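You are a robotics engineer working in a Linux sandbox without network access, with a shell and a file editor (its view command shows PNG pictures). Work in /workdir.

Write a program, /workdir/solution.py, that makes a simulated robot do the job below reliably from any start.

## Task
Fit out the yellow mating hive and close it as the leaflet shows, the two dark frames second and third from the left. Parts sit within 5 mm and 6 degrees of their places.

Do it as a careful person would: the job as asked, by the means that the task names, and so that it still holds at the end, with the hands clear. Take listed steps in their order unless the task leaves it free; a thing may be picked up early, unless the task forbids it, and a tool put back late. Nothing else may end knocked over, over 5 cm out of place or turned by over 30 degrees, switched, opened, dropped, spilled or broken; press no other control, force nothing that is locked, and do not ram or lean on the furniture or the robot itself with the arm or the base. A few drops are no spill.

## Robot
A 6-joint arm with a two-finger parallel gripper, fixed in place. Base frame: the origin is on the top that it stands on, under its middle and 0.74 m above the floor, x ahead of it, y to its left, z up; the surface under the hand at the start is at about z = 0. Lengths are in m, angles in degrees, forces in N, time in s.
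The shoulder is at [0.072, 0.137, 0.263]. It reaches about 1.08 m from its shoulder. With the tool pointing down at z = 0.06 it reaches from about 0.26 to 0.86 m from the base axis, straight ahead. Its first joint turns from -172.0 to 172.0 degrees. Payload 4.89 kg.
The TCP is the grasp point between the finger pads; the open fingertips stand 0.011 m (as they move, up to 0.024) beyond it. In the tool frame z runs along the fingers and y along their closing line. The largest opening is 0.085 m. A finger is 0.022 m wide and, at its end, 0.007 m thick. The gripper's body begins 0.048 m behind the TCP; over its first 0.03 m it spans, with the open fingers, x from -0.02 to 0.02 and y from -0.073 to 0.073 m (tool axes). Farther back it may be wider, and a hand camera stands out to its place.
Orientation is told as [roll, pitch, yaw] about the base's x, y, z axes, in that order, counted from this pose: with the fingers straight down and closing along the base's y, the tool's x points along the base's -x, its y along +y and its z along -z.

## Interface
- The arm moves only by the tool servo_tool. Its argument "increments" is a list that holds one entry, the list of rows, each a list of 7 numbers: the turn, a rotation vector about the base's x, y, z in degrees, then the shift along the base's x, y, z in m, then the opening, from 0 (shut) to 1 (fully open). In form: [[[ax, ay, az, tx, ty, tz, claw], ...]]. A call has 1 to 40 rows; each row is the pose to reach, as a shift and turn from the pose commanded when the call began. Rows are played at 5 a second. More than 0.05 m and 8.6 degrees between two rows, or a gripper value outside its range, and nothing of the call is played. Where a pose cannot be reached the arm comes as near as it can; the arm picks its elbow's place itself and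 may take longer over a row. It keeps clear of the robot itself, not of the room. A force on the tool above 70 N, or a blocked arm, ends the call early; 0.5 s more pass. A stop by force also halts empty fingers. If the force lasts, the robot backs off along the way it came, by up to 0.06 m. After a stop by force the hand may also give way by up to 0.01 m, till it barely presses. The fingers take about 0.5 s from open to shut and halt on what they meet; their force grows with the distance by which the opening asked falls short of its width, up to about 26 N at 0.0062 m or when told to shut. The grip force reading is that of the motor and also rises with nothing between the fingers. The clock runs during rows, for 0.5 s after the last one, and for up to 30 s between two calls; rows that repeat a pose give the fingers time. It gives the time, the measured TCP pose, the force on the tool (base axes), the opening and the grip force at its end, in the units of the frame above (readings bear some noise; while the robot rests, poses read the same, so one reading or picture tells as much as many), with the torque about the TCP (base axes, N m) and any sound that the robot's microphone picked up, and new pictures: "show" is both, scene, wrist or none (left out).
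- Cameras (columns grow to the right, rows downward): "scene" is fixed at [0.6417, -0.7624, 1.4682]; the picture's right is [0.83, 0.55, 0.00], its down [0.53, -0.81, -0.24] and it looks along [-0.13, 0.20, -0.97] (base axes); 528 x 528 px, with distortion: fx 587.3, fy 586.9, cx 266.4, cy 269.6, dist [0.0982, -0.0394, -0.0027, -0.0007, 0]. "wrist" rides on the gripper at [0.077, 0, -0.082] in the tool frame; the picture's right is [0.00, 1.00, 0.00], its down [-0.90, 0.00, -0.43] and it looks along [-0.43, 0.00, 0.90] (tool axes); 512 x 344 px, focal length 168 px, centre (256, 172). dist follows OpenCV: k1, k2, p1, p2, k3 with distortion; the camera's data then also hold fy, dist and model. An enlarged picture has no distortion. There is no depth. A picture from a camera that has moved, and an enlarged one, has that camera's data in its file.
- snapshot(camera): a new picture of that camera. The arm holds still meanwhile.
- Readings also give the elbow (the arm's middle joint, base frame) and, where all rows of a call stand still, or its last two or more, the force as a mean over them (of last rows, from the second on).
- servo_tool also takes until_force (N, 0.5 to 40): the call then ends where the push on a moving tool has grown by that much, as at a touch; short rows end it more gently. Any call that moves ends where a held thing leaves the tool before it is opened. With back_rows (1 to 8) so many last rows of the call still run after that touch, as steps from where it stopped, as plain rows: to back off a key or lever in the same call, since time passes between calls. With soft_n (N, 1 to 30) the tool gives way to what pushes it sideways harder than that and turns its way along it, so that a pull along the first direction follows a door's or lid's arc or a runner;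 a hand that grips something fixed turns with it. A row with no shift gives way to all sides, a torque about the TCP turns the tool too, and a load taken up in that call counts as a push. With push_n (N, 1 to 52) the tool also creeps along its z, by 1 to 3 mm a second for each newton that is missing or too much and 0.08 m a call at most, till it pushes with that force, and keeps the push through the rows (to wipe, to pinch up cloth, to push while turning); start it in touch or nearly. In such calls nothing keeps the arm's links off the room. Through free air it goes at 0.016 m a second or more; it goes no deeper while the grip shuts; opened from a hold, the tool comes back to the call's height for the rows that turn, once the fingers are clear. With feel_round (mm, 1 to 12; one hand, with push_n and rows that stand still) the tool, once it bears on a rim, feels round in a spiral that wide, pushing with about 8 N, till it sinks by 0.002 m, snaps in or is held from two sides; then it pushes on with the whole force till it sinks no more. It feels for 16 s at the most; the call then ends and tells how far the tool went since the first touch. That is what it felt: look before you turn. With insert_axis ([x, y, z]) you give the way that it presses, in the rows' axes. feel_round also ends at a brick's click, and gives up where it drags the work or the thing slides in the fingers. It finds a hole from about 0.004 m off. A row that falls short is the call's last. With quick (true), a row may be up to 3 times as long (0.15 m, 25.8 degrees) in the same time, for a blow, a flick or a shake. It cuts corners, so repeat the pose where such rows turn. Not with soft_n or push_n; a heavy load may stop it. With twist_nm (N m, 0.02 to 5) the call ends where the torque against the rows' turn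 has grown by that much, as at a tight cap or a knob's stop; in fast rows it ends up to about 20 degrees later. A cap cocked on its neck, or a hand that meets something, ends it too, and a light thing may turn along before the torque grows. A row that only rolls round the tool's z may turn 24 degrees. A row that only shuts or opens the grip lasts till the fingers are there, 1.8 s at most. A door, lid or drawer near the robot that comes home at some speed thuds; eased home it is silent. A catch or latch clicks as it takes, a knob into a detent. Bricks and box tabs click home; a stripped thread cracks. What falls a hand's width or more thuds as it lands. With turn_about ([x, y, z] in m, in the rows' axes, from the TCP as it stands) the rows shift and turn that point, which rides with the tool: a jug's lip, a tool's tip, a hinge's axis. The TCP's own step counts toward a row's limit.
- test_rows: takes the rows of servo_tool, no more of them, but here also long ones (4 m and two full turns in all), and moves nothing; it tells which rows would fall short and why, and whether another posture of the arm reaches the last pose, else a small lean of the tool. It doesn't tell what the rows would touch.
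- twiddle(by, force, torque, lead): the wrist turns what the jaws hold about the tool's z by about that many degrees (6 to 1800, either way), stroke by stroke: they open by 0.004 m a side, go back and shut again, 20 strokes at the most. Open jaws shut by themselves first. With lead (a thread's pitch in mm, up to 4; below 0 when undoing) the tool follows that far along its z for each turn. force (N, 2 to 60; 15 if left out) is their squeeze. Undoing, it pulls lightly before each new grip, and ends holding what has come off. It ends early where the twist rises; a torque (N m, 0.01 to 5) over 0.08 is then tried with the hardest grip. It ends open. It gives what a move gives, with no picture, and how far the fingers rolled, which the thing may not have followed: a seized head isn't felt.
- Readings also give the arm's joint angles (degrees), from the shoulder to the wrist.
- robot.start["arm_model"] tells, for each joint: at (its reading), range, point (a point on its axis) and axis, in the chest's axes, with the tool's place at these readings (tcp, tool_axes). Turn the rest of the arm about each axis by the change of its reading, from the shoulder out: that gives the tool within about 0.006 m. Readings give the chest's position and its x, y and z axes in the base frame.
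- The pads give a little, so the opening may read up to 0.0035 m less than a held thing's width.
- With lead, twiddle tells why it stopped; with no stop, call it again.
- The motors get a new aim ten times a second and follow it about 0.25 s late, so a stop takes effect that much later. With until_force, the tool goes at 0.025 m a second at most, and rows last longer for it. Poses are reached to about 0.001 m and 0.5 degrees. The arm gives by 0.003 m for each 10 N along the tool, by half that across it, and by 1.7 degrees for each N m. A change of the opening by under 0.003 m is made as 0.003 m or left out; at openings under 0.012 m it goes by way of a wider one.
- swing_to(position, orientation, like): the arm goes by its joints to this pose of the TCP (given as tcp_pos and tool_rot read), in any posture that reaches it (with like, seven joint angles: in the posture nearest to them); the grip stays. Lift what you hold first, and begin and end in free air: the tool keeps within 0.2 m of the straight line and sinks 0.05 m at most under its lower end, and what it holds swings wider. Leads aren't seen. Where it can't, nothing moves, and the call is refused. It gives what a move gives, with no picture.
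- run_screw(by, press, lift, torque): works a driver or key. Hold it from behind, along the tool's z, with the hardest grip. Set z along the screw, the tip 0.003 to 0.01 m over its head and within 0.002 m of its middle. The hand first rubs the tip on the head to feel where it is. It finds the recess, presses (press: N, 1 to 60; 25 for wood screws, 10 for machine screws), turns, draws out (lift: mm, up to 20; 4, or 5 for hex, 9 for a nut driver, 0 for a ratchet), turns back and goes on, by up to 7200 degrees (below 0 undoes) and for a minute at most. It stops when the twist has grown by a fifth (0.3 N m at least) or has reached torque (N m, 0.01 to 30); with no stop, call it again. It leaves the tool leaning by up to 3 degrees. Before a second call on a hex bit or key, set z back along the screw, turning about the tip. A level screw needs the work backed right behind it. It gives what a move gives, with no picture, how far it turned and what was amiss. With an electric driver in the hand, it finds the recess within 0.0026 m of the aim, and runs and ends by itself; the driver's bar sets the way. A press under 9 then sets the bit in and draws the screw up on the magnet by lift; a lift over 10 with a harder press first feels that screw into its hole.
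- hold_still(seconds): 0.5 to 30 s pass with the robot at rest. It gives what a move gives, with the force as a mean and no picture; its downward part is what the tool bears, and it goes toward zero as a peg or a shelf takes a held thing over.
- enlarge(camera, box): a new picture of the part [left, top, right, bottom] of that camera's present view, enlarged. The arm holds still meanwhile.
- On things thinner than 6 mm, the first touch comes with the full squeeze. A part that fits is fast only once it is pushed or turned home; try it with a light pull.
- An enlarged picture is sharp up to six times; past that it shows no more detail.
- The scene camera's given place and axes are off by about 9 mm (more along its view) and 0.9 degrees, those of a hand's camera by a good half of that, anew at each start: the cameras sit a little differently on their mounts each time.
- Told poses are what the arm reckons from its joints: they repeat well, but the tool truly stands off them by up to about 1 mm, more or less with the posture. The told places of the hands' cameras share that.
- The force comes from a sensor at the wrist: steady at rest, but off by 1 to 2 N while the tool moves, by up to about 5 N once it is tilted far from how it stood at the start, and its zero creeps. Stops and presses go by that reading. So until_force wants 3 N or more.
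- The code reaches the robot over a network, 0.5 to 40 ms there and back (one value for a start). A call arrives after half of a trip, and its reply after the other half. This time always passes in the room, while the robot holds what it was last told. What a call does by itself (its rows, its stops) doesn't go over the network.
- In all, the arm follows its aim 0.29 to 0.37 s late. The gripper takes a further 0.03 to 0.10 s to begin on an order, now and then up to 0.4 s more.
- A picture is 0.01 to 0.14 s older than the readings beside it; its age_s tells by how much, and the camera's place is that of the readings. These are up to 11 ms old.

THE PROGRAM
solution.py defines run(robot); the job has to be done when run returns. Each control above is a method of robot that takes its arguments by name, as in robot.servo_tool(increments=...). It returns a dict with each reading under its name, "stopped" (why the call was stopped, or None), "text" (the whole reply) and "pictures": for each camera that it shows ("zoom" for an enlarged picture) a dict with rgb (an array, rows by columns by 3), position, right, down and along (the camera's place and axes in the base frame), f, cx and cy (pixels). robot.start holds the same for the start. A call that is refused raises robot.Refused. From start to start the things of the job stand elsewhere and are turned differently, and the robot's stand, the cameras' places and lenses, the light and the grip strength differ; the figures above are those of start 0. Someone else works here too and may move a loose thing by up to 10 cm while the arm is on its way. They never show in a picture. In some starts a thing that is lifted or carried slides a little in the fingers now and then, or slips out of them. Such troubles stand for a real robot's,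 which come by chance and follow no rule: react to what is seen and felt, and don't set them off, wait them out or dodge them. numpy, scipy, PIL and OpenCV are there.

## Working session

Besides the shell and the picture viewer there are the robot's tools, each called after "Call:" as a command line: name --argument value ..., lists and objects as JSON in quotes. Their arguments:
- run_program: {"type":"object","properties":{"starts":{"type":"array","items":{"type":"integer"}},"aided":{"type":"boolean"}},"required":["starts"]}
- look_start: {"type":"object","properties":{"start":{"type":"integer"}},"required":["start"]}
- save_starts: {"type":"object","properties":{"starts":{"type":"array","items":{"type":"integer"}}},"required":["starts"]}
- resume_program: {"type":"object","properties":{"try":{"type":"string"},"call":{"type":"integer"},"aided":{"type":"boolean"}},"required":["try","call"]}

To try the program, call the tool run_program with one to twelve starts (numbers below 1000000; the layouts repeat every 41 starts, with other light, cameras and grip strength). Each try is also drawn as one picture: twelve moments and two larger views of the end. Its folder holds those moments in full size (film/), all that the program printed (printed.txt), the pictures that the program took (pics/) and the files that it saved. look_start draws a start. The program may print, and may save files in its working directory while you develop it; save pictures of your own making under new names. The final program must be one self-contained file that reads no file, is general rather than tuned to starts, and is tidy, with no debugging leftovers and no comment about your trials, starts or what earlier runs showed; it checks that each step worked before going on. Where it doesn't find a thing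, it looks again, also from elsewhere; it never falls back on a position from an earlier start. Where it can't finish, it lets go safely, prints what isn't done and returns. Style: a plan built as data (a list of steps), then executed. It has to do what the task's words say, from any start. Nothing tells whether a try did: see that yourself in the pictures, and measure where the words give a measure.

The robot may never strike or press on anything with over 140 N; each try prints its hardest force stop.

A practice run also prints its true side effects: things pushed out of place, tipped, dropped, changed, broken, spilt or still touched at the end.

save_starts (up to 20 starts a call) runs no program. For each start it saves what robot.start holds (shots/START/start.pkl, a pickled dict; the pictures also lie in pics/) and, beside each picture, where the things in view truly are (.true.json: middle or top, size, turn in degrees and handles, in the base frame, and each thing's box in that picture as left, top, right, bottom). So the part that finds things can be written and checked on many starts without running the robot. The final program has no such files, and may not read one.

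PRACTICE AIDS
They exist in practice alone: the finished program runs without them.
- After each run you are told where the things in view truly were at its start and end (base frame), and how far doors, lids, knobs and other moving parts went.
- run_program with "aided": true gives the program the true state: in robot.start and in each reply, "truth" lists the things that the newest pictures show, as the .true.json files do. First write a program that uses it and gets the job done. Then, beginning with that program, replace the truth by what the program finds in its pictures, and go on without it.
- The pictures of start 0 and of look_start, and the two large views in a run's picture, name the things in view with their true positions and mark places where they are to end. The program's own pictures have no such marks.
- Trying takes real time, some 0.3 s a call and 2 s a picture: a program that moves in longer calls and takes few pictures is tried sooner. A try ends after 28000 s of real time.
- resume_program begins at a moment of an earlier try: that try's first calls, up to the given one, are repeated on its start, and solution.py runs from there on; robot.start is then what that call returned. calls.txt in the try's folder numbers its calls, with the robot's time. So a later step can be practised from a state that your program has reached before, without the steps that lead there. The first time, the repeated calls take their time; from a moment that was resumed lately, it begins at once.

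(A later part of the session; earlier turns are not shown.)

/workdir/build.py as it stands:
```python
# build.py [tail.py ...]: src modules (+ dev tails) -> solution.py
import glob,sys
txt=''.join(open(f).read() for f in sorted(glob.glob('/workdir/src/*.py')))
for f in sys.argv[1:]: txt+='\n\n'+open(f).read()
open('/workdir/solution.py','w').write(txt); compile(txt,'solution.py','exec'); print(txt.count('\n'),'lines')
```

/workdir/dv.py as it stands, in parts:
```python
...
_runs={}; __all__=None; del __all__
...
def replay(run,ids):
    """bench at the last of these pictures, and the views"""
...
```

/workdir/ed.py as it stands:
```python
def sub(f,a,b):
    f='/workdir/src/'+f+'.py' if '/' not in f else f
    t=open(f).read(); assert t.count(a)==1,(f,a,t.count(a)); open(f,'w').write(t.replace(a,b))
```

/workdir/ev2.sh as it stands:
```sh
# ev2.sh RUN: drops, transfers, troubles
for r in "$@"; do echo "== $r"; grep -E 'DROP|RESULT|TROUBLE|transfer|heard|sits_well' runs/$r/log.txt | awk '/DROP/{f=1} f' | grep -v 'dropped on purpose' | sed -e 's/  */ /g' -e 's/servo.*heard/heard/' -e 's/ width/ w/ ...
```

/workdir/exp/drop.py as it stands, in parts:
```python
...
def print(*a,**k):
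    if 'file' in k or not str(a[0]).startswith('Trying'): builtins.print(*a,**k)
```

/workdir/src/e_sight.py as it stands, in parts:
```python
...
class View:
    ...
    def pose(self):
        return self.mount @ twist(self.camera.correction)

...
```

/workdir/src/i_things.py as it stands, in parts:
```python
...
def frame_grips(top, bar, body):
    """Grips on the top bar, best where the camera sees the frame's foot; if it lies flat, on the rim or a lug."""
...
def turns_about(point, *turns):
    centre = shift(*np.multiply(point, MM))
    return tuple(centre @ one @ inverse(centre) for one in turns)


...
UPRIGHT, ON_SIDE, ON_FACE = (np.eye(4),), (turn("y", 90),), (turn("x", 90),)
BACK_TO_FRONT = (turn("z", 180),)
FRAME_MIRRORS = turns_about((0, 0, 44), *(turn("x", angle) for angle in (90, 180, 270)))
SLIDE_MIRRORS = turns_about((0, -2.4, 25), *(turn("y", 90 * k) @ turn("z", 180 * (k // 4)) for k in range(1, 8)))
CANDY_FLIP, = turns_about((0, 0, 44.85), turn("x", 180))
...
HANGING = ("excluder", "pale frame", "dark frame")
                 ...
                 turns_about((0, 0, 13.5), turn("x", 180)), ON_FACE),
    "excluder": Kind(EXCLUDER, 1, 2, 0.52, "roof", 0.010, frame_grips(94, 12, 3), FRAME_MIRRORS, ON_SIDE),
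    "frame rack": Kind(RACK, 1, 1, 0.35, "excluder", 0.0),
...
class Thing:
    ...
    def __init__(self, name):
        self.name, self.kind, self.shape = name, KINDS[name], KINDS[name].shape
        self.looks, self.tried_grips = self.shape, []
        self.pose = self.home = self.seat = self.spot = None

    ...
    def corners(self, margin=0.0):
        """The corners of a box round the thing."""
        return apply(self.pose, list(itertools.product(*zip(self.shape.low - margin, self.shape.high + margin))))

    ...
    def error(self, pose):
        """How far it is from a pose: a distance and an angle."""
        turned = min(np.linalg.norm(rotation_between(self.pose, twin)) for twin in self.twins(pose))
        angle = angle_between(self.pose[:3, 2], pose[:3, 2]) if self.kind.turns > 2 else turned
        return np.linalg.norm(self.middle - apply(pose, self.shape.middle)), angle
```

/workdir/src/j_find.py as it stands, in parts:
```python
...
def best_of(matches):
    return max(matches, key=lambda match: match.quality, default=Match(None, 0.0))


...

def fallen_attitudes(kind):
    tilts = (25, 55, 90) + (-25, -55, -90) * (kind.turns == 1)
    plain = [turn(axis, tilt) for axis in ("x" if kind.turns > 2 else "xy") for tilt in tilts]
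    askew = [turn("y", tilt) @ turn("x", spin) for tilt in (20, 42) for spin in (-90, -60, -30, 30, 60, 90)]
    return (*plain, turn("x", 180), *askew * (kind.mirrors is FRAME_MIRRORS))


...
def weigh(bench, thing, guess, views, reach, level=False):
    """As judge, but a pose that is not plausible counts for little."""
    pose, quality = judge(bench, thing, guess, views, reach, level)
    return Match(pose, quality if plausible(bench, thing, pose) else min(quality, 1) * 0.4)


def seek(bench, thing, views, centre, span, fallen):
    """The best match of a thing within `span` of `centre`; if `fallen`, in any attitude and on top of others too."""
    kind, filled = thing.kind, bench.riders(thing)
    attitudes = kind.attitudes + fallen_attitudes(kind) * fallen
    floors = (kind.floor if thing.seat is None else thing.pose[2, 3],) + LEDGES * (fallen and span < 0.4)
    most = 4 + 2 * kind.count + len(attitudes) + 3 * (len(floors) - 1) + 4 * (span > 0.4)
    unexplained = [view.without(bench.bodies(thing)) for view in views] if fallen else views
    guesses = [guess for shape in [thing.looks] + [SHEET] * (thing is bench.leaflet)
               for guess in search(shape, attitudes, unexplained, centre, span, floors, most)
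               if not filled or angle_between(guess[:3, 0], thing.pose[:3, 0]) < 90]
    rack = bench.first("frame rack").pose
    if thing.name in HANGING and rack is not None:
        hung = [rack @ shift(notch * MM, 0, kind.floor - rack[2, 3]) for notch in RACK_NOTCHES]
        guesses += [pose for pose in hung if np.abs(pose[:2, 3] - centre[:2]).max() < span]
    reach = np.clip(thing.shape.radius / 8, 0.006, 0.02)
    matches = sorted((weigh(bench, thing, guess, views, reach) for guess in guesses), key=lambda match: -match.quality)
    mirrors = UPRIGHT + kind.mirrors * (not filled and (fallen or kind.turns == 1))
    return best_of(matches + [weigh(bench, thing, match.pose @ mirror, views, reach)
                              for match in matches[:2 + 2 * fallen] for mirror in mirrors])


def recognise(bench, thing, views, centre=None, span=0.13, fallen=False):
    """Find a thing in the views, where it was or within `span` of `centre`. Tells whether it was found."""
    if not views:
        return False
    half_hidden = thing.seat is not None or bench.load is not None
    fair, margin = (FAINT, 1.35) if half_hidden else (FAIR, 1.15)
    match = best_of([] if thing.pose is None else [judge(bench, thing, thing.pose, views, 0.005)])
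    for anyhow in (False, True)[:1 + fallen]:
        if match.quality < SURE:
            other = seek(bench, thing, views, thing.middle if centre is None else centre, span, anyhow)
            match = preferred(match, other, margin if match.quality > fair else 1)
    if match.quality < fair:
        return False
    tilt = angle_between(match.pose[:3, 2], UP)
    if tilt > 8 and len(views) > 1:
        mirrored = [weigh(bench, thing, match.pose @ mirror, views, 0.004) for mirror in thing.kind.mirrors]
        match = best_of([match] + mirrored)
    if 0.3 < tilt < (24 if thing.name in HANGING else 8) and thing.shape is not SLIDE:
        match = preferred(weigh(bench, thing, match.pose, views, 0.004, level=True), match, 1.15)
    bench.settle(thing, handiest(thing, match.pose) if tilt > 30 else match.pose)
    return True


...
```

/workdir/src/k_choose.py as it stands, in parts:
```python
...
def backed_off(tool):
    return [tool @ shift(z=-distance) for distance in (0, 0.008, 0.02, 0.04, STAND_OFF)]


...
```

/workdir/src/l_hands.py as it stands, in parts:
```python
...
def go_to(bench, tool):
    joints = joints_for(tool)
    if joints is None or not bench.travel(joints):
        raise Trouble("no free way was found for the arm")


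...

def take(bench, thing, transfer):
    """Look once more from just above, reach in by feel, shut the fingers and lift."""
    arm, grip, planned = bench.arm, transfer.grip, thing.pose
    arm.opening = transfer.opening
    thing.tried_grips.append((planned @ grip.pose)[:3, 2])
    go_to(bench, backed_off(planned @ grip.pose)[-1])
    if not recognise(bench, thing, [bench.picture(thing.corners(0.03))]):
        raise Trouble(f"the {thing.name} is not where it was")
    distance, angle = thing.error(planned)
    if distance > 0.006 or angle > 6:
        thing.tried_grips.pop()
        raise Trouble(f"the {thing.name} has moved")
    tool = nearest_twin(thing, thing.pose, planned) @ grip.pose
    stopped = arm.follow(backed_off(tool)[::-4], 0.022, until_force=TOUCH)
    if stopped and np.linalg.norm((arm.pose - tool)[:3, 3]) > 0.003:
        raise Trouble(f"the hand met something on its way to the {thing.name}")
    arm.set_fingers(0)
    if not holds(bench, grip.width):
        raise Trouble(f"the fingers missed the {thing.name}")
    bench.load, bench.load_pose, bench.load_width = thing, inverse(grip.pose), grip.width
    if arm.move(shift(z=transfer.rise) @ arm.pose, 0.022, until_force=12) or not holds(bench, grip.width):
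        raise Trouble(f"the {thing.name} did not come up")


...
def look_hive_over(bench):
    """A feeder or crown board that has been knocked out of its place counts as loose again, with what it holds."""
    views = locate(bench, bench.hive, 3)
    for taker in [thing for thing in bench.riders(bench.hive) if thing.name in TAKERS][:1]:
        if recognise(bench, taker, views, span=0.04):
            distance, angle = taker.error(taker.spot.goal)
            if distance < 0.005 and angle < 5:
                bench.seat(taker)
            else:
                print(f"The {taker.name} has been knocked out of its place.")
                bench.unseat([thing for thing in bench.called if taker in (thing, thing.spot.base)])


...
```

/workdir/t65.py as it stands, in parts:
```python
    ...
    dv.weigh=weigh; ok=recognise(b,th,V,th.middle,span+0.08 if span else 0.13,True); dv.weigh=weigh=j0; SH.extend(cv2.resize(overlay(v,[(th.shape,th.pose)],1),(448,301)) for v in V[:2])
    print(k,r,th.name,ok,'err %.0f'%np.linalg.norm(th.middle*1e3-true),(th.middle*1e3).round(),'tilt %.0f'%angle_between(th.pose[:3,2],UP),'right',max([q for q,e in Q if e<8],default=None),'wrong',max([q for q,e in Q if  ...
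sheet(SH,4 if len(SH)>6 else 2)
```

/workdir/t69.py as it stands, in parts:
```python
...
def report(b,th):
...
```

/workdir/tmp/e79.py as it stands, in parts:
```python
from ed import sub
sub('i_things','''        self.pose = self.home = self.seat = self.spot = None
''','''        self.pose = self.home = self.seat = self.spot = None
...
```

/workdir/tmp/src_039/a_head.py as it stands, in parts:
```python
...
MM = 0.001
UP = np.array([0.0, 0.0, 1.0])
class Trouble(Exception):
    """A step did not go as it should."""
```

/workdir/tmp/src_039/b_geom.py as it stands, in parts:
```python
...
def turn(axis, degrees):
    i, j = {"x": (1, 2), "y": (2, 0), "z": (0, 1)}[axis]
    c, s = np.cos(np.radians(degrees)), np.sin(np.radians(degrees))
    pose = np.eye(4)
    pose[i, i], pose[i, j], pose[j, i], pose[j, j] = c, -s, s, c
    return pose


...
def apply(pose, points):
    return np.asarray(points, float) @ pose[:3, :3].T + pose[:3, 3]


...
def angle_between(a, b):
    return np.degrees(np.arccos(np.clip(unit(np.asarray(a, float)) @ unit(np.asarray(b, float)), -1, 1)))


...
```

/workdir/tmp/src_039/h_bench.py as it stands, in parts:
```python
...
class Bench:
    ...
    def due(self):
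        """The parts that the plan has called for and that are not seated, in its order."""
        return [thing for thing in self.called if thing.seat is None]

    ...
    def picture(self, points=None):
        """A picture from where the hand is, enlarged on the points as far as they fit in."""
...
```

```bash
cd /workdir && N=45 bash ev2.sh 042_start146 042_start123 042_start148 042_start140 042_start127 042_start133
```

```text
== 042_start146
150 DROP excluder h from [688 -79 164]
164 sits_well excluder True q [1.11] off [0.6] 0.3 err[0.5 -0.8 -0.6] dyaw -0.1 tilt 0.2/0.0
164 RESULT excluder h ok calls 26 120s
168 transfer dark frame to hive final cost 0.4 lean 12,12 w 16.0 drop 0 grip [0.0 -2.9 101.4] 0s
175 heard: thud
176 DROP dark frame h from [609 14 168]
190 sits_well dark frame True q [1.04] off [0.5] 0.0 err[-0.4 -0.5 -0.3] dyaw 0.6 tilt 0.2/0.0
190 RESULT dark frame h ok calls 26 106s
194 transfer dark frame to hive final cost 2.1 lean 12,11 w 16.0 drop 0 grip [0.0 -2.9 101.4] 0s
202 DROP dark frame m from [392 -232 181]
237 transfer dark frame to None REST cost 4.6 lean 0,53 w 12.0 drop 4 grip [-19.8 -63.0 82.0] 1s
271 transfer dark frame to hive final cost 2.1 lean 11,12 w 16.0 drop 0 grip [0.0 -3.5 104.4] 0s
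286 sits_well dark frame True q [1.40] off [0.6] 0.3 err[-0.4 0.2 -0.7] dyaw -0.1 tilt 0.1/0.0
286 RESULT dark frame m ok calls 96 499s
290 transfer pale frame to hive final cost 4.2 lean 0,0 w 16.0 drop 4 grip [-0.0 0.0 106.7] 2s
305 sits_well pale frame True q [1.65] off [0.7] 0.3 err[-0.1 -0.4 -0.8] dyaw -0.1 tilt 0.1/0.0
309 transfer pale frame to hive final cost 1.3 lean 11,12 w 16.0 drop 0 grip [-0.0 2.9 101.4] 0s
317 DROP pale frame m from [436 -245 195]
354 TROUBLE no way was found to take the pale frame
364 TROUBLE no way was found to take the pale frame
374 TROUBLE no way was found to take the pale frame
384 TROUBLE no way was found to take the pale frame
384 RESULT pale frame m FAILED no way was found to take the pale frame calls 79 521s
384 TROUBLE dev stop after failure
== 042_start123
171 DROP excluder m from [201 -361 180]
203 transfer excluder to hive final cost 4.0 lean 10,32 w 12.0 drop 0 grip [-0.0 32.3 105.7] 1s
217 sits_well excluder True q [1.60] off [0.2] 0.2 err[0.6 -0.2 -0.5] dyaw 0.6 tilt 0.0/0.0
217 RESULT excluder m ok calls 58 354s
221 transfer dark frame to hive final cost 0.4 lean 12,11 w 16.0 drop 0 grip [-0.0 2.9 101.4] 0s
228 heard: thud
229 DROP dark frame m from [302 -336 198]
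253 transfer dark frame to None REST cost 8.2 lean 6,76 w 16.0 drop 8 grip [-0.0 68.1 86.8] 6s
286 transfer dark frame to hive final cost 2.9 lean 34,31 w 16.0 drop 0 grip [0.0 -7.3 99.6] 0s
289 TROUBLE the dark frame is not where it was
307 transfer dark frame to hive final cost 3.2 lean 26,21 w 16.0 drop 0 grip [0.0 -30.1 100.7] 0s
310 TROUBLE the dark frame is not where it was
328 transfer dark frame to hive final cost 3.8 lean 35,31 w 16.0 drop 0 grip [0.0 -7.3 99.6] 0s
331 TROUBLE the dark frame is not where it was
349 transfer dark frame to hive final cost 4.8 lean 35,31 w 16.0 drop 0 grip [0.0 -7.3 99.6] 1s
352 TROUBLE the dark frame is not where it was
353 RESULT dark frame m FAILED the dark frame is not where it was calls 136 557s
353 TROUBLE dev stop after failure
== 042_start148
156 DROP excluder m from [568 -71 179]
173 TROUBLE no way was found to take the excluder
190 TROUBLE no way was found to take the excluder
208 TROUBLE no way was found to take the excluder
225 TROUBLE no way was found to take the excluder
225 RESULT excluder m FAILED no way was found to take the excluder calls 81 521s
225 TROUBLE dev stop after failure
== 042_start140
181 DROP excluder m from [415 -221 188]
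230 TROUBLE the excluder was not found
261 TROUBLE the excluder was not found
301 TROUBLE the excluder was not found
341 TROUBLE the excluder was not found
341 RESULT excluder m FAILED the excluder was not found calls 173 1407s
341 TROUBLE dev stop after failure
== 042_start127
167 DROP excluder m from [395 -213 190]
198 transfer excluder to hive final cost 5.0 lean 11,31 w 12.0 drop 0 grip [-0.0 32.3 105.7] 0s
212 sits_well excluder True q [1.39] off [0.4] 0.2 err[0.9 -1.0 -0.5] dyaw -0.1 tilt 0.2/0.0
212 RESULT excluder m ok calls 57 347s
216 transfer dark frame to hive final cost 1.1 lean 0,0 w 16.0 drop 0 grip [-0.0 0.0 101.7] 0s
224 DROP dark frame m from [363 -248 206]
246 transfer dark frame to None REST cost 5.0 lean 1,54 w 12.0 drop 4 grip [-19.8 -63.0 82.0] 6s
281 transfer dark frame to hive final cost 0.4 lean 12,12 w 16.0 drop 0 grip [-0.0 2.9 101.4] 0s
296 sits_well dark frame True q [1.11] off [0.5] 0.1 err[1.4 -0.4 -0.5] dyaw -0.2 tilt 0.2/0.0
296 RESULT dark frame m ok calls 84 414s
300 transfer dark frame to hive final cost 2.4 lean 11,11 w 16.0 drop 0 grip [-0.0 2.9 101.4] 0s
307 heard: thud
308 DROP dark frame m from [524 -148 204]
342 transfer dark frame to None REST cost 4.6 lean 0,35 w 16.0 drop 2 grip [-0.0 -50.0 100.7] 4s
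376 transfer dark frame to hive final cost 2.7 lean 12,12 w 16.0 drop 0 grip [-0.0 -22.1 101.4] 0s
379 TROUBLE the dark frame has moved
396 transfer dark frame to hive final cost 2.7 lean 12,12 w 16.0 drop 0 grip [0.0 22.1 101.4] 0s
410 sits_well dark frame True q [1.34] off [1.3] 0.1 err[1.2 -0.9 -0.6] dyaw -0.2 tilt 0.1/0.0
410 RESULT dark frame m ok calls 114 612s
414 transfer pale frame to hive final cost 4.2 lean 0,0 w 16.0 drop 4 grip [-0.0 0.0 106.7] 1s
422 DROP pale frame m from [550 -127 172]
438 transfer pale frame to None REST cost 5.1 lean 14,55 w 12.0 drop 2 grip [-22.3 -66.8 82.0] 56s
474 transfer pale frame to hive final cost 5.4 lean 12,12 w 16.0 drop 4 grip [0.0 -3.9 106.3] 1s
487 sits_well pale frame True q [1.57] off [0.5] 0.2 err[0.6 -0.5 -0.5] dyaw -0.3 tilt 0.2/0.0
487 RESULT pale frame m ok calls 77 459s
491 transfer pale frame to hive final cost 1.5 lean 12,12 w 16.0 drop 0 grip [-0.0 3.5 104.4] 0s
499 DROP pale frame m from [544 -115 185]
523 transfer pale frame to None REST cost 4.8 lean 19,55 w 12.0 drop 2 grip [-22.3 66.8 82.0] 2s
559 transfer pale frame to hive final cost 1.8 lean 4,0 w 16.0 drop 0 grip [-0.0 0.0 101.7] 0s
573 sits_well pale frame True q [1.42] off [1.6] 0.0 err[0.3 -0.7 -0.6] dyaw -0.5 tilt 0.1/0.0
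573 RESULT pale frame m ok calls 86 487s
578 transfer pale frame to hive final cost 1.8 lean 12,12 w 16.0 drop 0 grip [0.0 -2.9 101.4] 0s
586 heard: thud
587 DROP pale frame m from [519 -178 188]
603 transfer pale frame to None REST cost 4.2 lean 19,59 w 16.0 drop 0 grip [-0.0 16.2 91.4] 1s
651 TROUBLE the pale frame would not go into its place
670 transfer pale frame to None REST cost 5.1 lean 19,59 w 16.0 drop 0 grip [-0.0 16.2 91.4] 2s
717 TROUBLE the pale frame would not go into its place
737 transfer pale frame to None REST cost 6.1 lean 19,59 w 16.0 drop 0 grip [-0.0 16.2 91.4] 1s
782 TROUBLE the pale frame would not go into its place
801 transfer pale frame to None REST cost 7.1 lean 20,59 w 16.0 drop 0 grip [-0.0 16.2 91.4] 26s
846 transfer pale frame to hive final cost 2.4 lean 1,0 w 16.0 drop 0 grip [-0.0 0.0 101.7] 0s
860 sits_well pale frame True q [1.45] off [0.7] 0.1 err[0.9 -0.3 -0.5] dyaw 0.4 tilt 0.2/0.0
860 RESULT pale frame m ok calls 287 1559s
860 TROUBLE dev stop
== 042_start133
185 DROP excluder m from [524 -66 178]
220 transfer excluder to None REST cost 4.0 lean 2,54 w 12.0 drop 0 grip [-24.8 63.0 88.0] 10s
251 TROUBLE no way was found to take the excluder
272 transfer excluder to hive final cost 6.3 lean 11,12 w 12.0 drop 4 grip [0.0 -3.5 110.4] 1s
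286 sits_well excluder True q [1.62] off [1.8] 0.0 err[0.2 -0.3 -0.9] dyaw -0.1 tilt 0.1/0.0
286 RESULT excluder m ok calls 113 563s
290 transfer dark frame to hive final cost 0.4 lean 12,11 w 16.0 drop 0 grip [-0.0 2.9 101.4] 0s
297 heard: thud
298 DROP dark frame m from [492 -219 195]
320 transfer dark frame to hive final cost 0.4 lean 12,11 w 16.0 drop 0 grip [-0.0 2.9 101.4] 0s
326 TROUBLE the arm was stopped on its way (stopped in row 11: the held thing left the tool; the commanded pose is now the measure
341 transfer dark frame to None REST cost 5.4 lean 43,55 w 12.0 drop 0 grip [-22.3 -66.8 82.0] 1s
343 TROUBLE the dark frame has moved
365 transfer dark frame to None REST cost 5.4 lean 42,55 w 12.0 drop 0 grip [-22.3 -66.8 82.0] 1s
367 TROUBLE the dark frame has moved
389 transfer dark frame to None REST cost 5.4 lean 42,55 w 12.0 drop 0 grip [-22.3 -66.8 82.0] 1s
391 TROUBLE the dark frame has moved
413 transfer dark frame to None REST cost 5.6 lean 48,55 w 12.0 drop 0 grip [-22.3 -66.8 82.0] 1s
415 TROUBLE the dark frame has moved
415 RESULT dark frame m FAILED the dark frame has moved calls 129 907s
415 TROUBLE dev stop after failure
```

```bash
cd /workdir && awk '/DROP dark frame m/{f=1} f' runs/042_start123/log.txt | grep -E 'recognise dark|transfer|TROUBLE|let_go' | cut -c1-200 | head -24; echo; awk '/TROUBLE the arm was stopped/{f=1} f' runs/042_start133/log.txt | grep -E 'recognise dark|transfer|TROUBLE' | cut -c1-200 | head -20; echo; awk '/DROP pale frame m/{f=1} f' runs/042_start146/log.txt | grep -E 'recognise|transfer|TROUBLE' | cut -c1-200 | head -14; echo;  awk '/DROP excluder m/{f=1} f' runs/042_start148/log.txt | grep -E 'recognise|transfer|TROUBLE' | cut -c1-200 | head -12; cat vw.py vw2.py
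```

```text
 231   623  1340  TROUBLE dropped on purpose
 249   661  1405  recognise dark frame [86, 87] True q [0.14 0.89 0.84 0.69] [317 -241 52] err[2.0 9.8 -3.4] dyaw -4.2 tilt 0.0/81.0 1s
 253   670  1429  recognise dark frame [88, 89] True q [0.58 1.39 1.38 1.37] [315 -251 54] err[-0.0 -0.2 -1.0] dyaw 0.0 tilt 81.5/81.0 10s
 253   670  1434  transfer dark frame to None REST cost 8.2 lean 6,76 width 16.0 open 40.0 rise 110 drop 8 grip [-0.0 68.1 86.8] 6s
 255   688  1460  recognise dark frame [90] True q [1.41] [315 -251 54] err[-0.1 -0.2 -1.0] dyaw 0.1 tilt 81.5/81.0 0s
 262   716  1506  > let_go 
 277   748  1579  recognise dark frame [95, 96, 97] True q [1.17 1.15] [81 -326 59] err[-0.3 -0.5 -0.6] dyaw 0.1 tilt 0.0/0.0 0s
 282   758  1597  recognise dark frame [98, 99] True q [0.31 1.31 1.31 1.12] [134 -333 63] err[-0.1 -0.9 -0.5] dyaw 0.1 tilt 13.0/13.0 3s
 286   766  1610  recognise dark frame [100, 101] True q [1.46 1.09 0.39 0.39] [135 -332 64] err[0.5 -0.4 -0.1] dyaw 0.1 tilt 13.9/13.0 0s
 286   766  1610  transfer dark frame to hive final cost 2.9 lean 34,31 width 16.0 open 30.0 rise 110 drop 0 grip [0.0 -7.3 99.6] 0s
 289   776  1623  recognise dark frame [102] False q [0.26 0.24 0.24 0.22] [135 -332 64] err[0.5 -0.4 -0.1] dyaw 0.1 tilt 13.9/13.0 1s
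 289   776  1623  TROUBLE the dark frame is not where it was
 302   805  1668  recognise dark frame [106, 107, 108] True q [1.45] [80 -326 59] err[-0.8 -0.3 -0.9] dyaw 0.2 tilt 0.2/0.0 0s
 307   817  1687  recognise dark frame [109, 110] True q [1.59 1.15 0.43 0.36] [135 -333 64] err[0.7 -0.6 -0.3] dyaw 0.2 tilt 14.2/13.0 1s
 307   817  1687  transfer dark frame to hive final cost 3.2 lean 26,21 width 16.0 open 30.0 rise 110 drop 0 grip [0.0 -30.1 100.7] 0s
 310   827  1701  recognise dark frame [111] False q [0.46 0.34 0.34 0.25] [135 -333 64] err[0.7 -0.6 -0.3] dyaw 0.2 tilt 14.2/13.0 1s
 310   827  1701  TROUBLE the dark frame is not where it was
 323   855  1743  recognise dark frame [115, 116, 117] True q [1.45] [80 -326 59] err[-0.7 -0.3 -0.9] dyaw 0.1 tilt 0.2/0.0 0s
 328   868  1762  recognise dark frame [118, 119] True q [1.39 1.12 0.40 0.33] [136 -333 64] err[2.2 -1.0 -0.3] dyaw 0.2 tilt 16.2/13.0 1s
 328   868  1762  transfer dark frame to hive final cost 3.8 lean 35,31 width 16.0 open 30.0 rise 110 drop 0 grip [0.0 -7.3 99.6] 0s
 331   877  1779  recognise dark frame [120] False q [0.27 0.44 0.37 0.32] [136 -333 64] err[2.2 -1.0 -0.3] dyaw 0.2 tilt 16.2/13.0 3s
 331   877  1779  TROUBLE the dark frame is not where it was
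 344   904  1821  recognise dark frame [124, 125, 126] True q [1.61 1.46] [80 -326 59] err[-0.7 -0.3 -1.1] dyaw 0.2 tilt 0.0/0.0 0s
 349   914  1834  recognise dark frame [127, 128] True q [1.42 1.10 0.32 0.25] [137 -333 64] err[2.6 -0.8 0.1] dyaw 0.1 tilt 16.4/13.0 1s

 326   870  1733  TROUBLE the arm was stopped on its way (stopped in row 11: the held thing left the tool; the commanded pose is now the measured one)
 337   893  1796  recognise dark frame [125, 126] True q [0.16 0.89 0.85 0.73] [626 -74 114] err[0.4 -0.3 -0.6] dyaw -0.3 tilt 125.2/125.0 21s
 341   916  1851  recognise dark frame [127, 128] True q [0.62 0.56 0.56 0.51] [626 -75 113] err[0.5 -1.4 -1.5] dyaw -0.7 tilt 126.5/125.0 16s
 341   916  1853  transfer dark frame to None REST cost 5.4 lean 43,55 width 12.0 open 36.0 rise 110 drop 0 grip [-22.3 -66.8 82.0] 1s
 343   934  1881  recognise dark frame [129] True q [0.69 0.98 0.96 0.56] [735 -194 60] err[108.7 -119.7 -55.1] dyaw 66.6 tilt 0.0/125.0 1s
 343   934  1881  TROUBLE the dark frame has moved
 353   954  1922  recognise dark frame [133, 134] False q [0.00 0.28 0.28 0.21] [735 -194 60] err[108.7 -119.7 -55.1] dyaw 66.6 tilt 0.0/125.0 11s
 359   974  1966  recognise dark frame [135, 136, 137] True q [0.00 0.97 0.90 0.89] [626 -75 115] err[-0.1 -1.0 0.4] dyaw -0.1 tilt 125.2/125.0 19s
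 365  1006  2030  recognise dark frame [138, 139, 140] True q [0.67 0.57 0.56 0.54] [627 -75 114] err[0.7 -0.7 -0.5] dyaw -0.1 tilt 126.0/125.0 23s
 365  1006  2031  transfer dark frame to None REST cost 5.4 lean 42,55 width 12.0 open 36.0 rise 110 drop 0 grip [-22.3 -66.8 82.0] 1s
 367  1032  2062  recognise dark frame [141] True q [0.69 0.88 0.88 0.57] [740 -216 60] err[114.5 -141.8 -55.0] dyaw 65.1 tilt 0.0/125.0 1s
 367  1032  2062  TROUBLE the dark frame has moved
 377  1053  2106  recognise dark frame [145, 146] False q [0.00 0.89 0.60 0.54] [740 -216 60] err[114.5 -141.8 -55.0] dyaw 65.1 tilt 0.0/125.0 14s
 383  1073  2151  recognise dark frame [147, 148, 149] True q [0.00 1.02 1.00 0.98] [626 -75 116] err[-0.0 -1.0 0.8] dyaw 0.2 tilt 124.8/125.0 17s
 389  1102  2216  recognise dark frame [150, 151, 152] True q [0.73 0.60 0.56 0.49] [627 -75 114] err[0.5 -1.0 -0.7] dyaw -0.1 tilt 126.0/125.0 24s
 389  1102  2217  transfer dark frame to None REST cost 5.4 lean 42,55 width 12.0 open 36.0 rise 110 drop 0 grip [-22.3 -66.8 82.0] 1s
 391  1131  2256  recognise dark frame [153] True q [0.66 0.90 0.89 0.89] [745 -224 60] err[118.6 -150.4 -55.0] dyaw 65.4 tilt 0.0/125.0 1s
 391  1131  2256  TROUBLE the dark frame has moved
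 401  1151  2299  recognise dark frame [157, 158] False q [0.00 0.31 0.25 0.23] [745 -224 60] err[118.6 -150.4 -55.0] dyaw 65.4 tilt 0.0/125.0 11s
 407  1172  2344  recognise dark frame [159, 160, 161] True q [0.01 0.97 0.95 0.78] [634 -70 119] err[7.8 4.0 3.6] dyaw -0.8 tilt 54.9/125.0 17s

 319   822  1670  TROUBLE dropped on purpose
 325   834  1692  recognise hive [112, 113, 114] True q [1.19] [637 -47 60] err[-0.8 -0.1 1.2] dyaw -0.4 tilt 0.2/0.0 2s
 325   834  1694  recognise feeder [112, 113, 114] True q [0.46 0.51 0.47 0.33] [710 -102 61] err[-1.0 -0.5 -0.6] dyaw -0.1 tilt 0.1/0.0 2s
 332   852  1724  recognise roof [115, 116, 117] True q [1.33] [391 -389 21] err[0.6 -0.1 -17.7] dyaw -0.4 tilt 179.8/0.0 0s
 332   852  1724  recognise pale frame [115, 116, 117] True q [1.35] [414 -121 59] err[0.2 0.6 -1.3] dyaw 0.5 tilt 0.1/0.0 0s
 336   858  1758  recognise pale frame [118, 119] True q [0.04 1.40 1.38 1.38] [437 -344 96] err(old)[183.2 -63.8 35.8] dyaw -76.4 tilt 154.6/0.0 22s
 340   883  1815  recognise pale frame [120, 121] False q [0.43 1.03 0.91 0.79] [437 -344 96] err(old)[183.2 -63.8 35.8] dyaw -76.4 tilt 154.6/0.0 16s
 347   910  1883  recognise pale frame [122, 123, 124] True q [0.29 1.24 1.23 1.23] [681 -203 42] err[-1.0 0.9 3.2] dyaw 0.1 tilt 139.3/139.0 24s
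 354   946  1938  recognise pale frame [125, 126, 127] True q [1.17 0.78 0.32 0.31] [682 -204 39] err[0.3 0.2 -0.4] dyaw -0.5 tilt 139.3/139.0 1s
 354   946  1948  TROUBLE no way was found to take the pale frame
 360   969  1988  recognise hive [128, 129, 130] True q [1.17] [637 -47 60] err[-0.5 -0.3 1.3] dyaw -0.4 tilt 0.1/0.0 3s
 360   969  1990  recognise feeder [128, 129, 130] True q [0.78 0.86 0.80 0.14] [711 -103 62] err[-0.5 -0.7 -0.5] dyaw -0.7 tilt 0.1/0.0 2s
 364   978  2007  recognise pale frame [131, 132] True q [1.22 0.68 0.40 0.37] [682 -204 39] err[0.2 0.3 0.2] dyaw -0.3 tilt 139.3/139.0 1s
 364   978  2016  TROUBLE no way was found to take the pale frame

 158   405   917  TROUBLE dropped on purpose
 164   416   940  recognise hive [53, 54, 55] True q [1.43] [565 23 61] err[-0.2 -0.1 2.0] dyaw 0.2 tilt 0.2/0.0 1s
 164   416   940  recognise feeder [53, 54, 55] True q [0.97] [608 -57 62] err[-0.1 -0.1 -0.1] dyaw 0.1 tilt 0.2/0.0 0s
 168   423   969  recognise excluder [56, 57] True q [0.03 1.06 1.02 0.89] [453 -24 17] err[-2.8 -0.8 1.5] dyaw -2.1 tilt 82.2/97.0 14s
 173   445  1004  recognise excluder [58, 59] True q [0.96 0.89 0.62 0.59] [454 -24 17] err[-2.2 -0.5 0.8] dyaw -5.0 tilt 82.9/97.0 1s
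 173   445  1026  TROUBLE no way was found to take the excluder
 179   477  1080  recognise hive [60, 61, 62] True q [1.38] [565 23 61] err[-0.3 0.0 2.0] dyaw 0.2 tilt 0.2/0.0 1s
 179   477  1081  recognise feeder [60, 61, 62] True q [0.90] [608 -57 62] err[-0.3 0.1 -0.1] dyaw -0.2 tilt 0.2/0.0 0s
 186   495  1112  recognise pale frame [63, 64, 65] True q [1.22 1.19] [403 -120 60] err[-0.2 0.2 0.1] dyaw 0.1 tilt 0.0/0.0 0s
 186   495  1112  recognise dark frame [63, 64, 65] True q [1.52 1.49] [373 -154 60] err[0.2 -0.7 -0.1] dyaw -0.3 tilt 0.0/0.0 0s
 190   501  1122  recognise excluder [66, 67] True q [0.98 0.83 0.76 0.63] [454 -24 17] err[-2.0 -0.8 1.1] dyaw -4.7 tilt 82.9/97.0 0s
 190   501  1146  TROUBLE no way was found to take the excluder
# vw.py RUN id id ... : contact sheet of logged pictures (id with 'o' suffix: overlay of believed poses)
from dv import *
ims=[]
for a in sys.argv[2:]:
    b,V=replay(sys.argv[1],[int(a.rstrip('o'))]); v=V[0]
    im=v.rgb.copy()
    if a.endswith('o'):
        B=b.bodies()+([(b.load.shape,b.arm.pose@b.load_pose)] if b.load else []); im=cv2.resize(overlay(v,B,2),tuple(v.size),interpolation=cv2.INTER_AREA)
    im=cv2.resize(im,(512,344)); cv2.putText(im,a,(4,16),0,0.55,(255,0,255),2); ims.append(im)
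sheet(ims,3 if len(ims)!=4 else 2)
# vw2.py RUN:id[o] ... : contact sheet across runs
from dv import *
import dv
ims=[]; mp=dv.make_palette
for a in sys.argv[1:]:
    r,i=a.split(':'); dv.make_palette=lambda g:None
    b,V=replay(r,[int(i.rstrip('o'))]); v=V[0]; im=v.rgb.copy()
    if i.endswith('o'): im=cv2.resize(overlay(v,b.bodies(),2),tuple(v.size),interpolation=cv2.INTER_AREA)
    im=cv2.resize(im,(448,301)); cv2.putText(im,a[4:],(4,16),0,0.55,(255,0,255),2); ims.append(im)
    if len(dv._runs)>1: dv._runs.pop(next(iter(dv._runs)))
sheet(ims,3 if len(ims)!=4 else 2)
```

```bash
cd /workdir && python vw2.py 042_start123:100o 042_start123:102o 042_start123:111o 042_start133:127o 042_start133:129o 042_start133:138o 042_start146:125o 042_start146:126o 042_start146:127o 042_start148:58o 042_start148:59o 042_start148:66o
```

```text
(no output)
```

View /workdir/tmp/a.png

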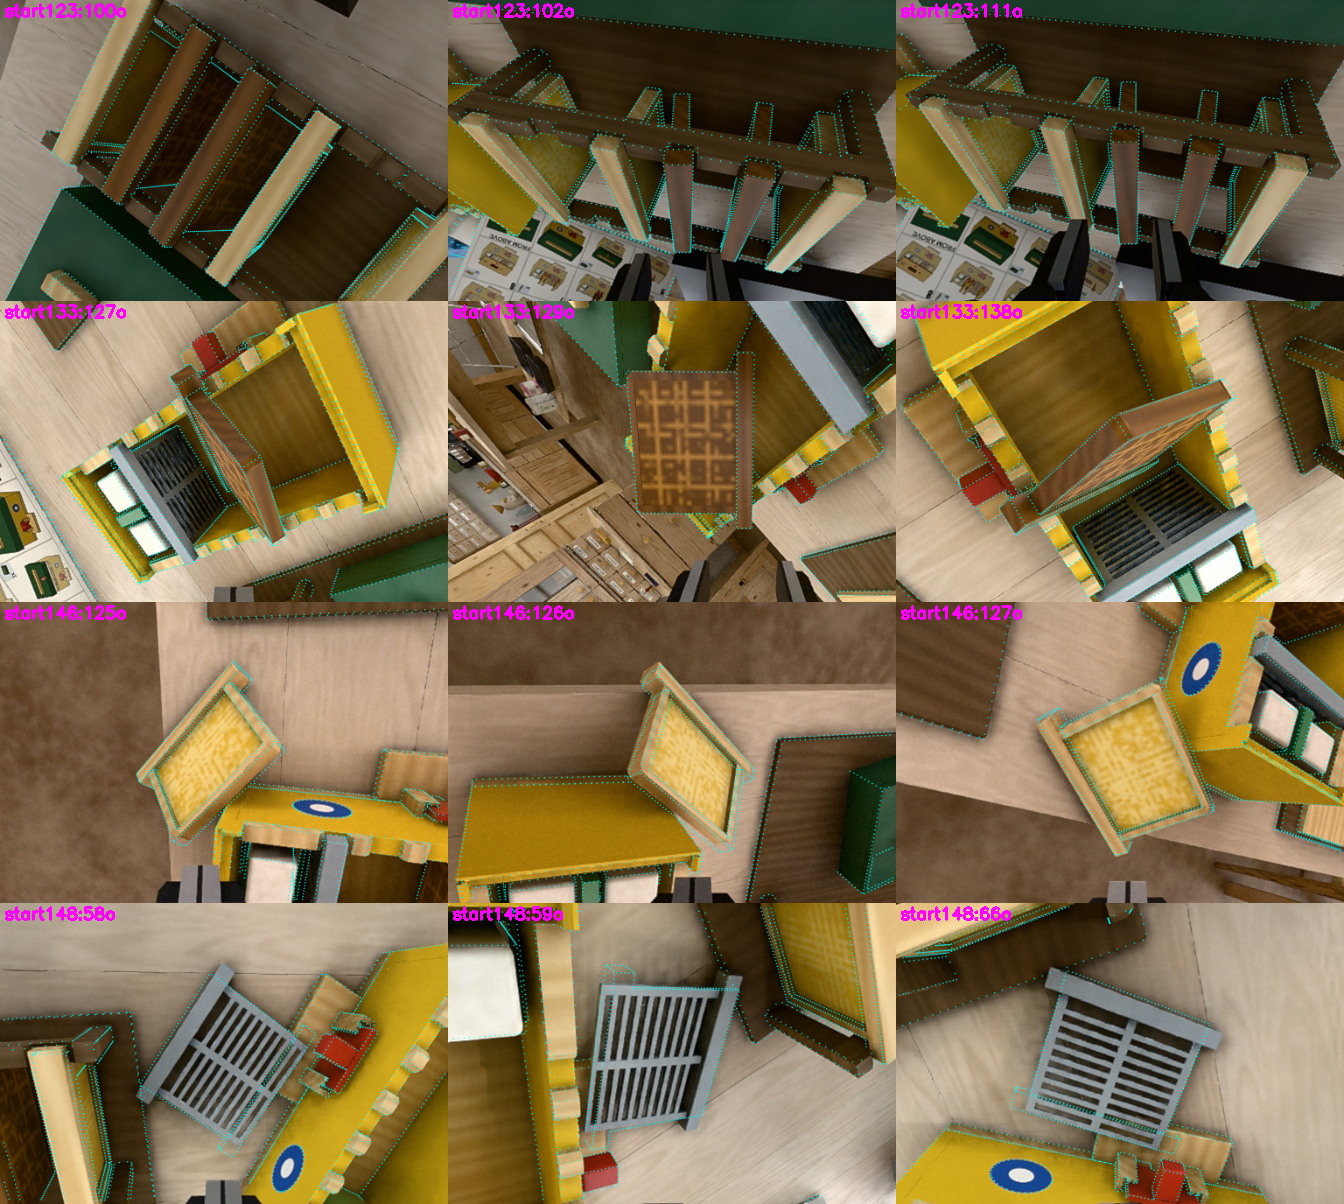

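```bash
cd /workdir && cat > tmp/e80.py <<'EOF'
from ed import sub
sub('i_things','''FRAME_MIRRORS = turns_about((0, 0, 44), *(turn("x", angle) for angle in (90, 180, 270)))
''','''FRAME_MIRRORS, EXCLUDER_MIRRORS = (turns_about((0, 0, z), *(turn("x", 90 * k) for k in (1, 2, 3))) for z in (44, 47))
''')
sub('i_things','frame_grips(94, 12, 3), FRAME_MIRRORS, ON_SIDE),','frame_grips(94, 12, 3), EXCLUDER_MIRRORS, ON_SIDE),')
sub('j_find','''def fallen_attitudes(kind):
    tilts = (25, 55, 90) + (-25, -55, -90) * (kind.turns == 1)
    plain = [turn(axis, tilt) for axis in ("x" if kind.turns > 2 else "xy") for tilt in tilts]
''','''def fallen_attitudes(thing):
    tilts = (25, 55, 90) + (-25, -55, -90) * (thing.kind.turns == 1)
    plain = [turn(axis, tilt) for axis in ("x" if thing.kind.turns > 2 else "xy") for tilt in tilts]
''')
sub('j_find','(kind.mirrors is FRAME_MIRRORS))','(thing.name in HANGING))')
sub('j_find','fallen_attitudes(kind) * fallen','fallen_attitudes(thing) * fallen')
sub('j_find','''        mirrored = [weigh(bench, thing, match.pose @ mirror, views, 0.004) for mirror in thing.kind.mirrors]
        match = best_of([match] + mirrored)
''','''        match = best_of([match] + [weigh(bench, thing, match.pose @ mirror, views, reach)
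                                   for mirror in thing.kind.mirrors for reach in (0.004, 0.009)])
''')
sub('i_things','self.pose = self.home = self.seat = self.spot = None','self.pose = self.home = self.seat = self.spot = self.doubted = None')
sub('l_hands','''def take(bench, thing, transfer):
    """Look once more from just above, reach in by feel, shut the fingers and lift."""
    arm, grip, planned = bench.arm, transfer.grip, thing.pose
    arm.opening = transfer.opening
    thing.tried_grips.append((planned @ grip.pose)[:3, 2])
    go_to(bench, backed_off(planned @ grip.pose)[-1])
    if not recognise(bench, thing, [bench.picture(thing.corners(0.03))]):
        raise Trouble(f"the {thing.name} is not where it was")
    distance, angle = thing.error(planned)
    if distance > 0.006 or angle > 6:
        thing.tried_grips.pop()
        raise Trouble(f"the {thing.name} has moved")
''','''def confirm(bench, thing):
    """See that a part is still in its place. One picture does not outweigh two close looks that agree."""
    planned, seen_twice = thing.pose, thing.doubted is not None and thing.is_at(thing.doubted, 4)
    thing.doubted = None
    if not (recognise(bench, thing, [bench.picture(thing.corners(0.03))]) and thing.is_at(planned, 6)):
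        if not seen_twice:
            thing.doubted = planned
            raise Trouble(f"the {thing.name} is not where it was")
        thing.pose = planned


def take(bench, thing, transfer):
    """Look once more from just above, reach in by feel, shut the fingers and lift."""
    arm, grip, planned = bench.arm, transfer.grip, thing.pose
    arm.opening = transfer.opening
    thing.tried_grips.append((planned @ grip.pose)[:3, 2])
    go_to(bench, backed_off(planned @ grip.pose)[-1])
    confirm(bench, thing)
''')
sub('i_things','''        return np.linalg.norm(self.middle - apply(pose, self.shape.middle)), angle
''','''        return np.linalg.norm(self.middle - apply(pose, self.shape.middle)), angle

    def is_at(self, pose, tolerance):
        """Whether it is within so many mm and degrees of a pose."""
        distance, angle = self.error(pose)
        return distance < tolerance * MM and angle < tolerance
''')
sub('l_hands','''            distance, angle = taker.error(taker.spot.goal)
            if distance < 0.005 and angle < 5:
''','''            if taker.is_at(taker.spot.goal, 5):
''')
EOF
PYTHONPATH=. python tmp/e80.py && python build.py && cat > t71.py <<'EOF'
from t69 import *
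for r,ids in (('042_start148',[56,57]),('042_start148',[58,59]),('042_start146',[125,126,127])):
    dv._runs.clear(); b,V=replay(r,ids); th=b.due()[-1]; th.tried_grips=[]
    print('==',r,recognise(b,th,V,th.middle,0.13,True),'tilt %.0f'%angle_between(th.pose[:3,2],UP)); report(b,th)
EOF
python t71.py
```

```text
2017 lines
== 042_start148 True tilt 103
excluder [450. -23.  11.] axes z-comp [-0.97  0.03 -0.23]
196 reachable 0 pickable
no way was found to take the excluder 9s
== 042_start148 True tilt 98
excluder [456. -23.  15.] axes z-comp [-0.99  0.08 -0.14]
184 reachable 2 pickable
   520 at [-25. -63.  88.] z [ 1. -0. -0.] y [0. 0. 1.] slant 9 cost 1.4
   521 at [-25. -63.  88.] z [ 1. -0. -0.] y [-0. -0. -1.] slant 9 cost 1.4
-> excluder cost 5.2 [ 292. -244.   42.] [-0.59 -0.    0.81] rest 8s
== 042_start146 True tilt 139
pale frame [ 682. -204.   39.] axes z-comp [-0.65  0.   -0.76]
168 reachable 0 pickable
no way was found to take the pale frame 7s
```

```bash
cd /workdir && awk '/transfer pale frame to None REST cost 4.2 lean 19,59/{f=1} f' runs/042_start127/log.txt | cut -c1-170 | head -36;  awk '/REST cost 7.1 lean 20,59/{f=1} f' runs/042_start127/log.txt | cut -c1-170 | head -36
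```

```text
 603  1671  3349  transfer pale frame to None REST cost 4.2 lean 19,59 width 16.0 open 30.0 rise 110 drop 0 grip [-0.0 16.2 91.4] 1s
 603  1671  3349  > take pale frame
 604  1678  3358    servo 21 [-129 -38 -81]  z 155.8 F [-0.3 0.3 3.7] w 30.1 g 0 
 605  1679  3360    servo 3 [-3 1 -10]  z 146.7 F [-0.4 0.3 3.3] w 30.1 g 0 
 606  1679  3360   pic 214 zoom 1.8 eye [309 -132 205]
 606  1679  3360  recognise pale frame [214] True q [1.36] [462 -150 58] err[0.4 -0.9 0.1] dyaw -0.2 tilt 75.0/75.0 0s
 607  1683  3367    servo 17 [19 9 -61] {'until_force': 4.0} z 85.3 F [-1.0 0.3 3.4] w 30.1 g 0 
 608  1685  3370    servo 3 [0 0 0]  z 85.4 F [-1.3 0.3 3.6] w 16.0 g 26 
 609  1691  3381    servo 27 [0 0 110] {'until_force': 12} z 195.0 F [-1.0 -0.7 2.6] w 16.0 g 26 
 609  1691  3381  > set_down 
 609  1691  3381  > line_up 
 610  1696  3392    servo 24 [-104 -98 12]  z 206.5 F [3.1 -0.4 0.5] w 16.0 g 26 
 611  1696  3392   pic 215 zoom 1.8 eye [341 -264 314]
 611  1696  3393  load pale frame [215] q [0.62 0.53] moved [-0.1 0.3 0.2] [0.0 -0.0 -0.0] err[0.2 -0.5 -1.1] dyaw -0.1 tilt 0.3/0.0
 612  1705  3409    servo 40 [-0 -0 -91] {'until_force': 4.0} z 115.7 F [2.6 -0.7 0.1] w 16.0 g 26 
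 613  1706  3411    servo 2 [0 0 -2] {'until_force': 4.0} z 113.4 F [2.5 -0.1 0.9] w 16.0 g 26 
 614  1708  3414    servo 10 [0 -1 -10] {'until_force': 4.0} z 112.3 F [2.7 0.1 1.0] w 16.0 g 26 STOP stopped in row 4: the force on the tool changed by as much as was as
 615  1712  3421    servo 17 [0 -0 94]  z 207.1 F [2.8 -0.6 -0.4] w 16.0 g 26 
 615  1712  3421  > line_up 
 616  1713  3424    servo 4 [0 -1 -0]  z 206.8 F [2.6 -0.7 -0.6] w 16.0 g 26 
 617  1713  3424   pic 216 zoom 1.8 eye [341 -265 314]
 617  1713  3425  load pale frame [216] q [0.65 0.52] moved [0.1 0.1 0.3] [0.0 0.0 -0.0] err[-0.4 0.4 -0.9] dyaw -0.3 tilt 0.1/0.0
 618  1722  3440    servo 40 [-0 0 -94] {'until_force': 4.0} z 112.6 F [3.0 0.0 0.7] w 16.0 g 26 
 619  1723  3441    servo 1 [0 0 0] {'until_force': 4.0} z 112.7 F [2.7 -0.1 0.8] w 16.0 g 26 
 620  1724  3444    servo 9 [1 -0 -9] {'until_force': 4.0} z 112.1 F [2.6 -0.5 1.0] w 16.0 g 26 STOP stopped in row 4: the force on the tool changed by as much as was ask
 621  1728  3451    servo 17 [0 -0 95]  z 206.8 F [2.8 -0.5 -0.5] w 16.0 g 26 
 621  1728  3451  > line_up 
 622  1730  3453    servo 4 [0 -1 0]  z 206.6 F [2.7 -0.2 -0.2] w 16.0 g 25 
 623  1730  3453   pic 217 zoom 1.8 eye [340 -265 314]
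 623  1730  3454  load pale frame [217] q [0.65 0.53] moved [-0.1 -0.0 0.0] [0.0 -0.0 -0.0] err[0.2 -0.1 -1.2] dyaw -0.1 tilt 0.3/0.0
 624  1734  3460    servo 40 [1 -0 -91] {'until_force': 4.0} z 179.3 F [2.6 -0.1 -0.3] w 16.0 g 26 STOP stopped in row 16: the force on the tool changed by as much as was
 625  1736  3463    servo 6 [1 -1 28]  z 207.3 F [2.9 -0.8 -0.1] w 16.0 g 26 
 625  1736  3463  > line_up 
 626  1737  3466    servo 4 [-2 2 -0]  z 207.0 F [3.3 -0.3 0.2] w 16.0 g 26 
 627  1737  3466   pic 218 zoom 1.8 eye [340 -265 314]
 627  1737  3466  load pale frame [218] q [0.66 0.54] moved [-0.0 -0.1 0.1] [0.0 0.0 -0.0] err[-0.1 -0.3 -0.9] dyaw 0.4 tilt 0.3/0.0
 801  2206  4402  transfer pale frame to None REST cost 7.1 lean 20,59 width 16.0 open 30.0 rise 110 drop 0 grip [-0.0 16.2 91.4] 26s
 801  2206  4402  > take pale frame
 802  2238  4441    servo 20 [-143 3 -90]  z 145.5 F [-1.2 0.6 3.7] w 30.1 g 0 
 803  2238  4441   pic 259 zoom 1.8 eye [308 -132 204]
 803  2238  4441  recognise pale frame [259] True q [1.41] [463 -149 57] err[1.3 -0.3 -1.1] dyaw -0.3 tilt 75.0/75.0 0s
 804  2243  4447    servo 17 [21 9 -61] {'until_force': 4.0} z 84.1 F [-1.7 0.5 3.5] w 30.1 g 0 
 805  2244  4450    servo 3 [0 0 0]  z 84.1 F [-1.5 0.2 3.6] w 16.0 g 26 
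 806  2250  4465    servo 27 [0 0 110] {'until_force': 12} z 194.3 F [-1.5 0.2 2.3] w 16.0 g 25 
 806  2250  4465  > set_down 
 806  2250  4465  > line_up 
 807  2256  4475    servo 24 [-104 -99 12]  z 206.4 F [2.3 0.0 0.1] w 16.0 g 25 
 808  2256  4476   pic 260 zoom 1.8 eye [340 -264 314]
 808  2256  4476  load pale frame [260] q [0.63 0.54] moved [-0.3 0.2 -0.2] [0.0 -0.0 -0.0] err[-0.3 0.4 -1.2] dyaw 0.4 tilt 0.3/0.0
 809  2265  4495    servo 40 [-0 0 -94] {'until_force': 4.0} z 112.9 F [2.2 -0.2 1.0] w 16.0 g 26 
 810  2266  4497    servo 1 [0 0 0] {'until_force': 4.0} z 113.0 F [2.0 -0.2 1.1] w 16.0 g 26 
 811  2267  4501    servo 9 [0 0 -9] {'until_force': 4.0} z 111.4 F [2.3 -0.7 0.9] w 16.0 g 26 STOP stopped in row 4: the force on the tool changed by as much as was aske
 812  2271  4511    servo 17 [0 0 95]  z 207.4 F [2.4 0.6 0.0] w 16.0 g 26 
 812  2271  4511  > line_up 
 813  2272  4514    servo 4 [-1 0 -1]  z 206.0 F [2.8 0.8 0.7] w 16.0 g 26 
 814  2272  4515   pic 261 zoom 1.8 eye [340 -264 313]
 814  2272  4515  load pale frame [261] q [0.64 0.52] moved [-0.0 0.2 -0.0] [0.0 -0.0 -0.0] err[0.1 1.0 -1.5] dyaw -0.1 tilt 0.2/1.0
 815  2281  4534    servo 40 [-0 -0 -91] {'until_force': 4.0} z 115.5 F [2.1 0.1 0.4] w 16.0 g 26 
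 816  2282  4537    servo 2 [0 0 -2] {'until_force': 4.0} z 113.5 F [2.1 -0.4 0.4] w 16.0 g 26 
 817  2284  4540    servo 10 [0 -0 -10] {'until_force': 4.0} z 111.2 F [2.1 -0.4 1.5] w 16.0 g 25 STOP stopped in row 5: the force on the tool changed by as much as was a
 818  2288  4549    servo 17 [0 0 96]  z 206.5 F [2.1 -0.4 0.4] w 16.0 g 26 
 818  2288  4549  > line_up 
 819  2290  4553    servo 4 [0 -0 0]  z 207.4 F [2.3 -0.2 0.7] w 16.0 g 26 
 820  2290  4553   pic 262 zoom 1.8 eye [340 -264 315]
 820  2290  4553  load pale frame [262] q [0.64 0.54] moved [-0.2 -0.1 -0.2] [0.0 -0.0 -0.0] err[0.4 0.7 -1.3] dyaw 0.6 tilt 0.3/0.0
 821  2293  4562    servo 40 [1 -1 -92] {'until_force': 4.0} z 179.7 F [1.4 0.6 1.8] w 16.0 g 26 STOP stopped in row 15: the force on the tool changed by as much as was a
 822  2295  4566    servo 6 [0 -0 27]  z 207.4 F [1.9 -0.5 0.3] w 16.0 g 25 
 822  2295  4566  > line_up 
 823  2297  4570    servo 4 [-2 2 -1]  z 206.2 F [2.6 -0.2 1.0] w 16.0 g 26 
 824  2297  4570   pic 263 zoom 1.8 eye [340 -265 313]
 824  2297  4570  load pale frame [263] q [0.60 0.49] moved [-0.0 -0.3 -0.0] [0.0 -0.0 -0.0] err[-0.5 0.5 -1.4] dyaw 0.6 tilt 0.2/1.0
 825  2305  4590    servo 40 [-1 1 -91] {'until_force': 4.0} z 116.0 F [2.0 -0.4 1.7] w 16.0 g 26 
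```

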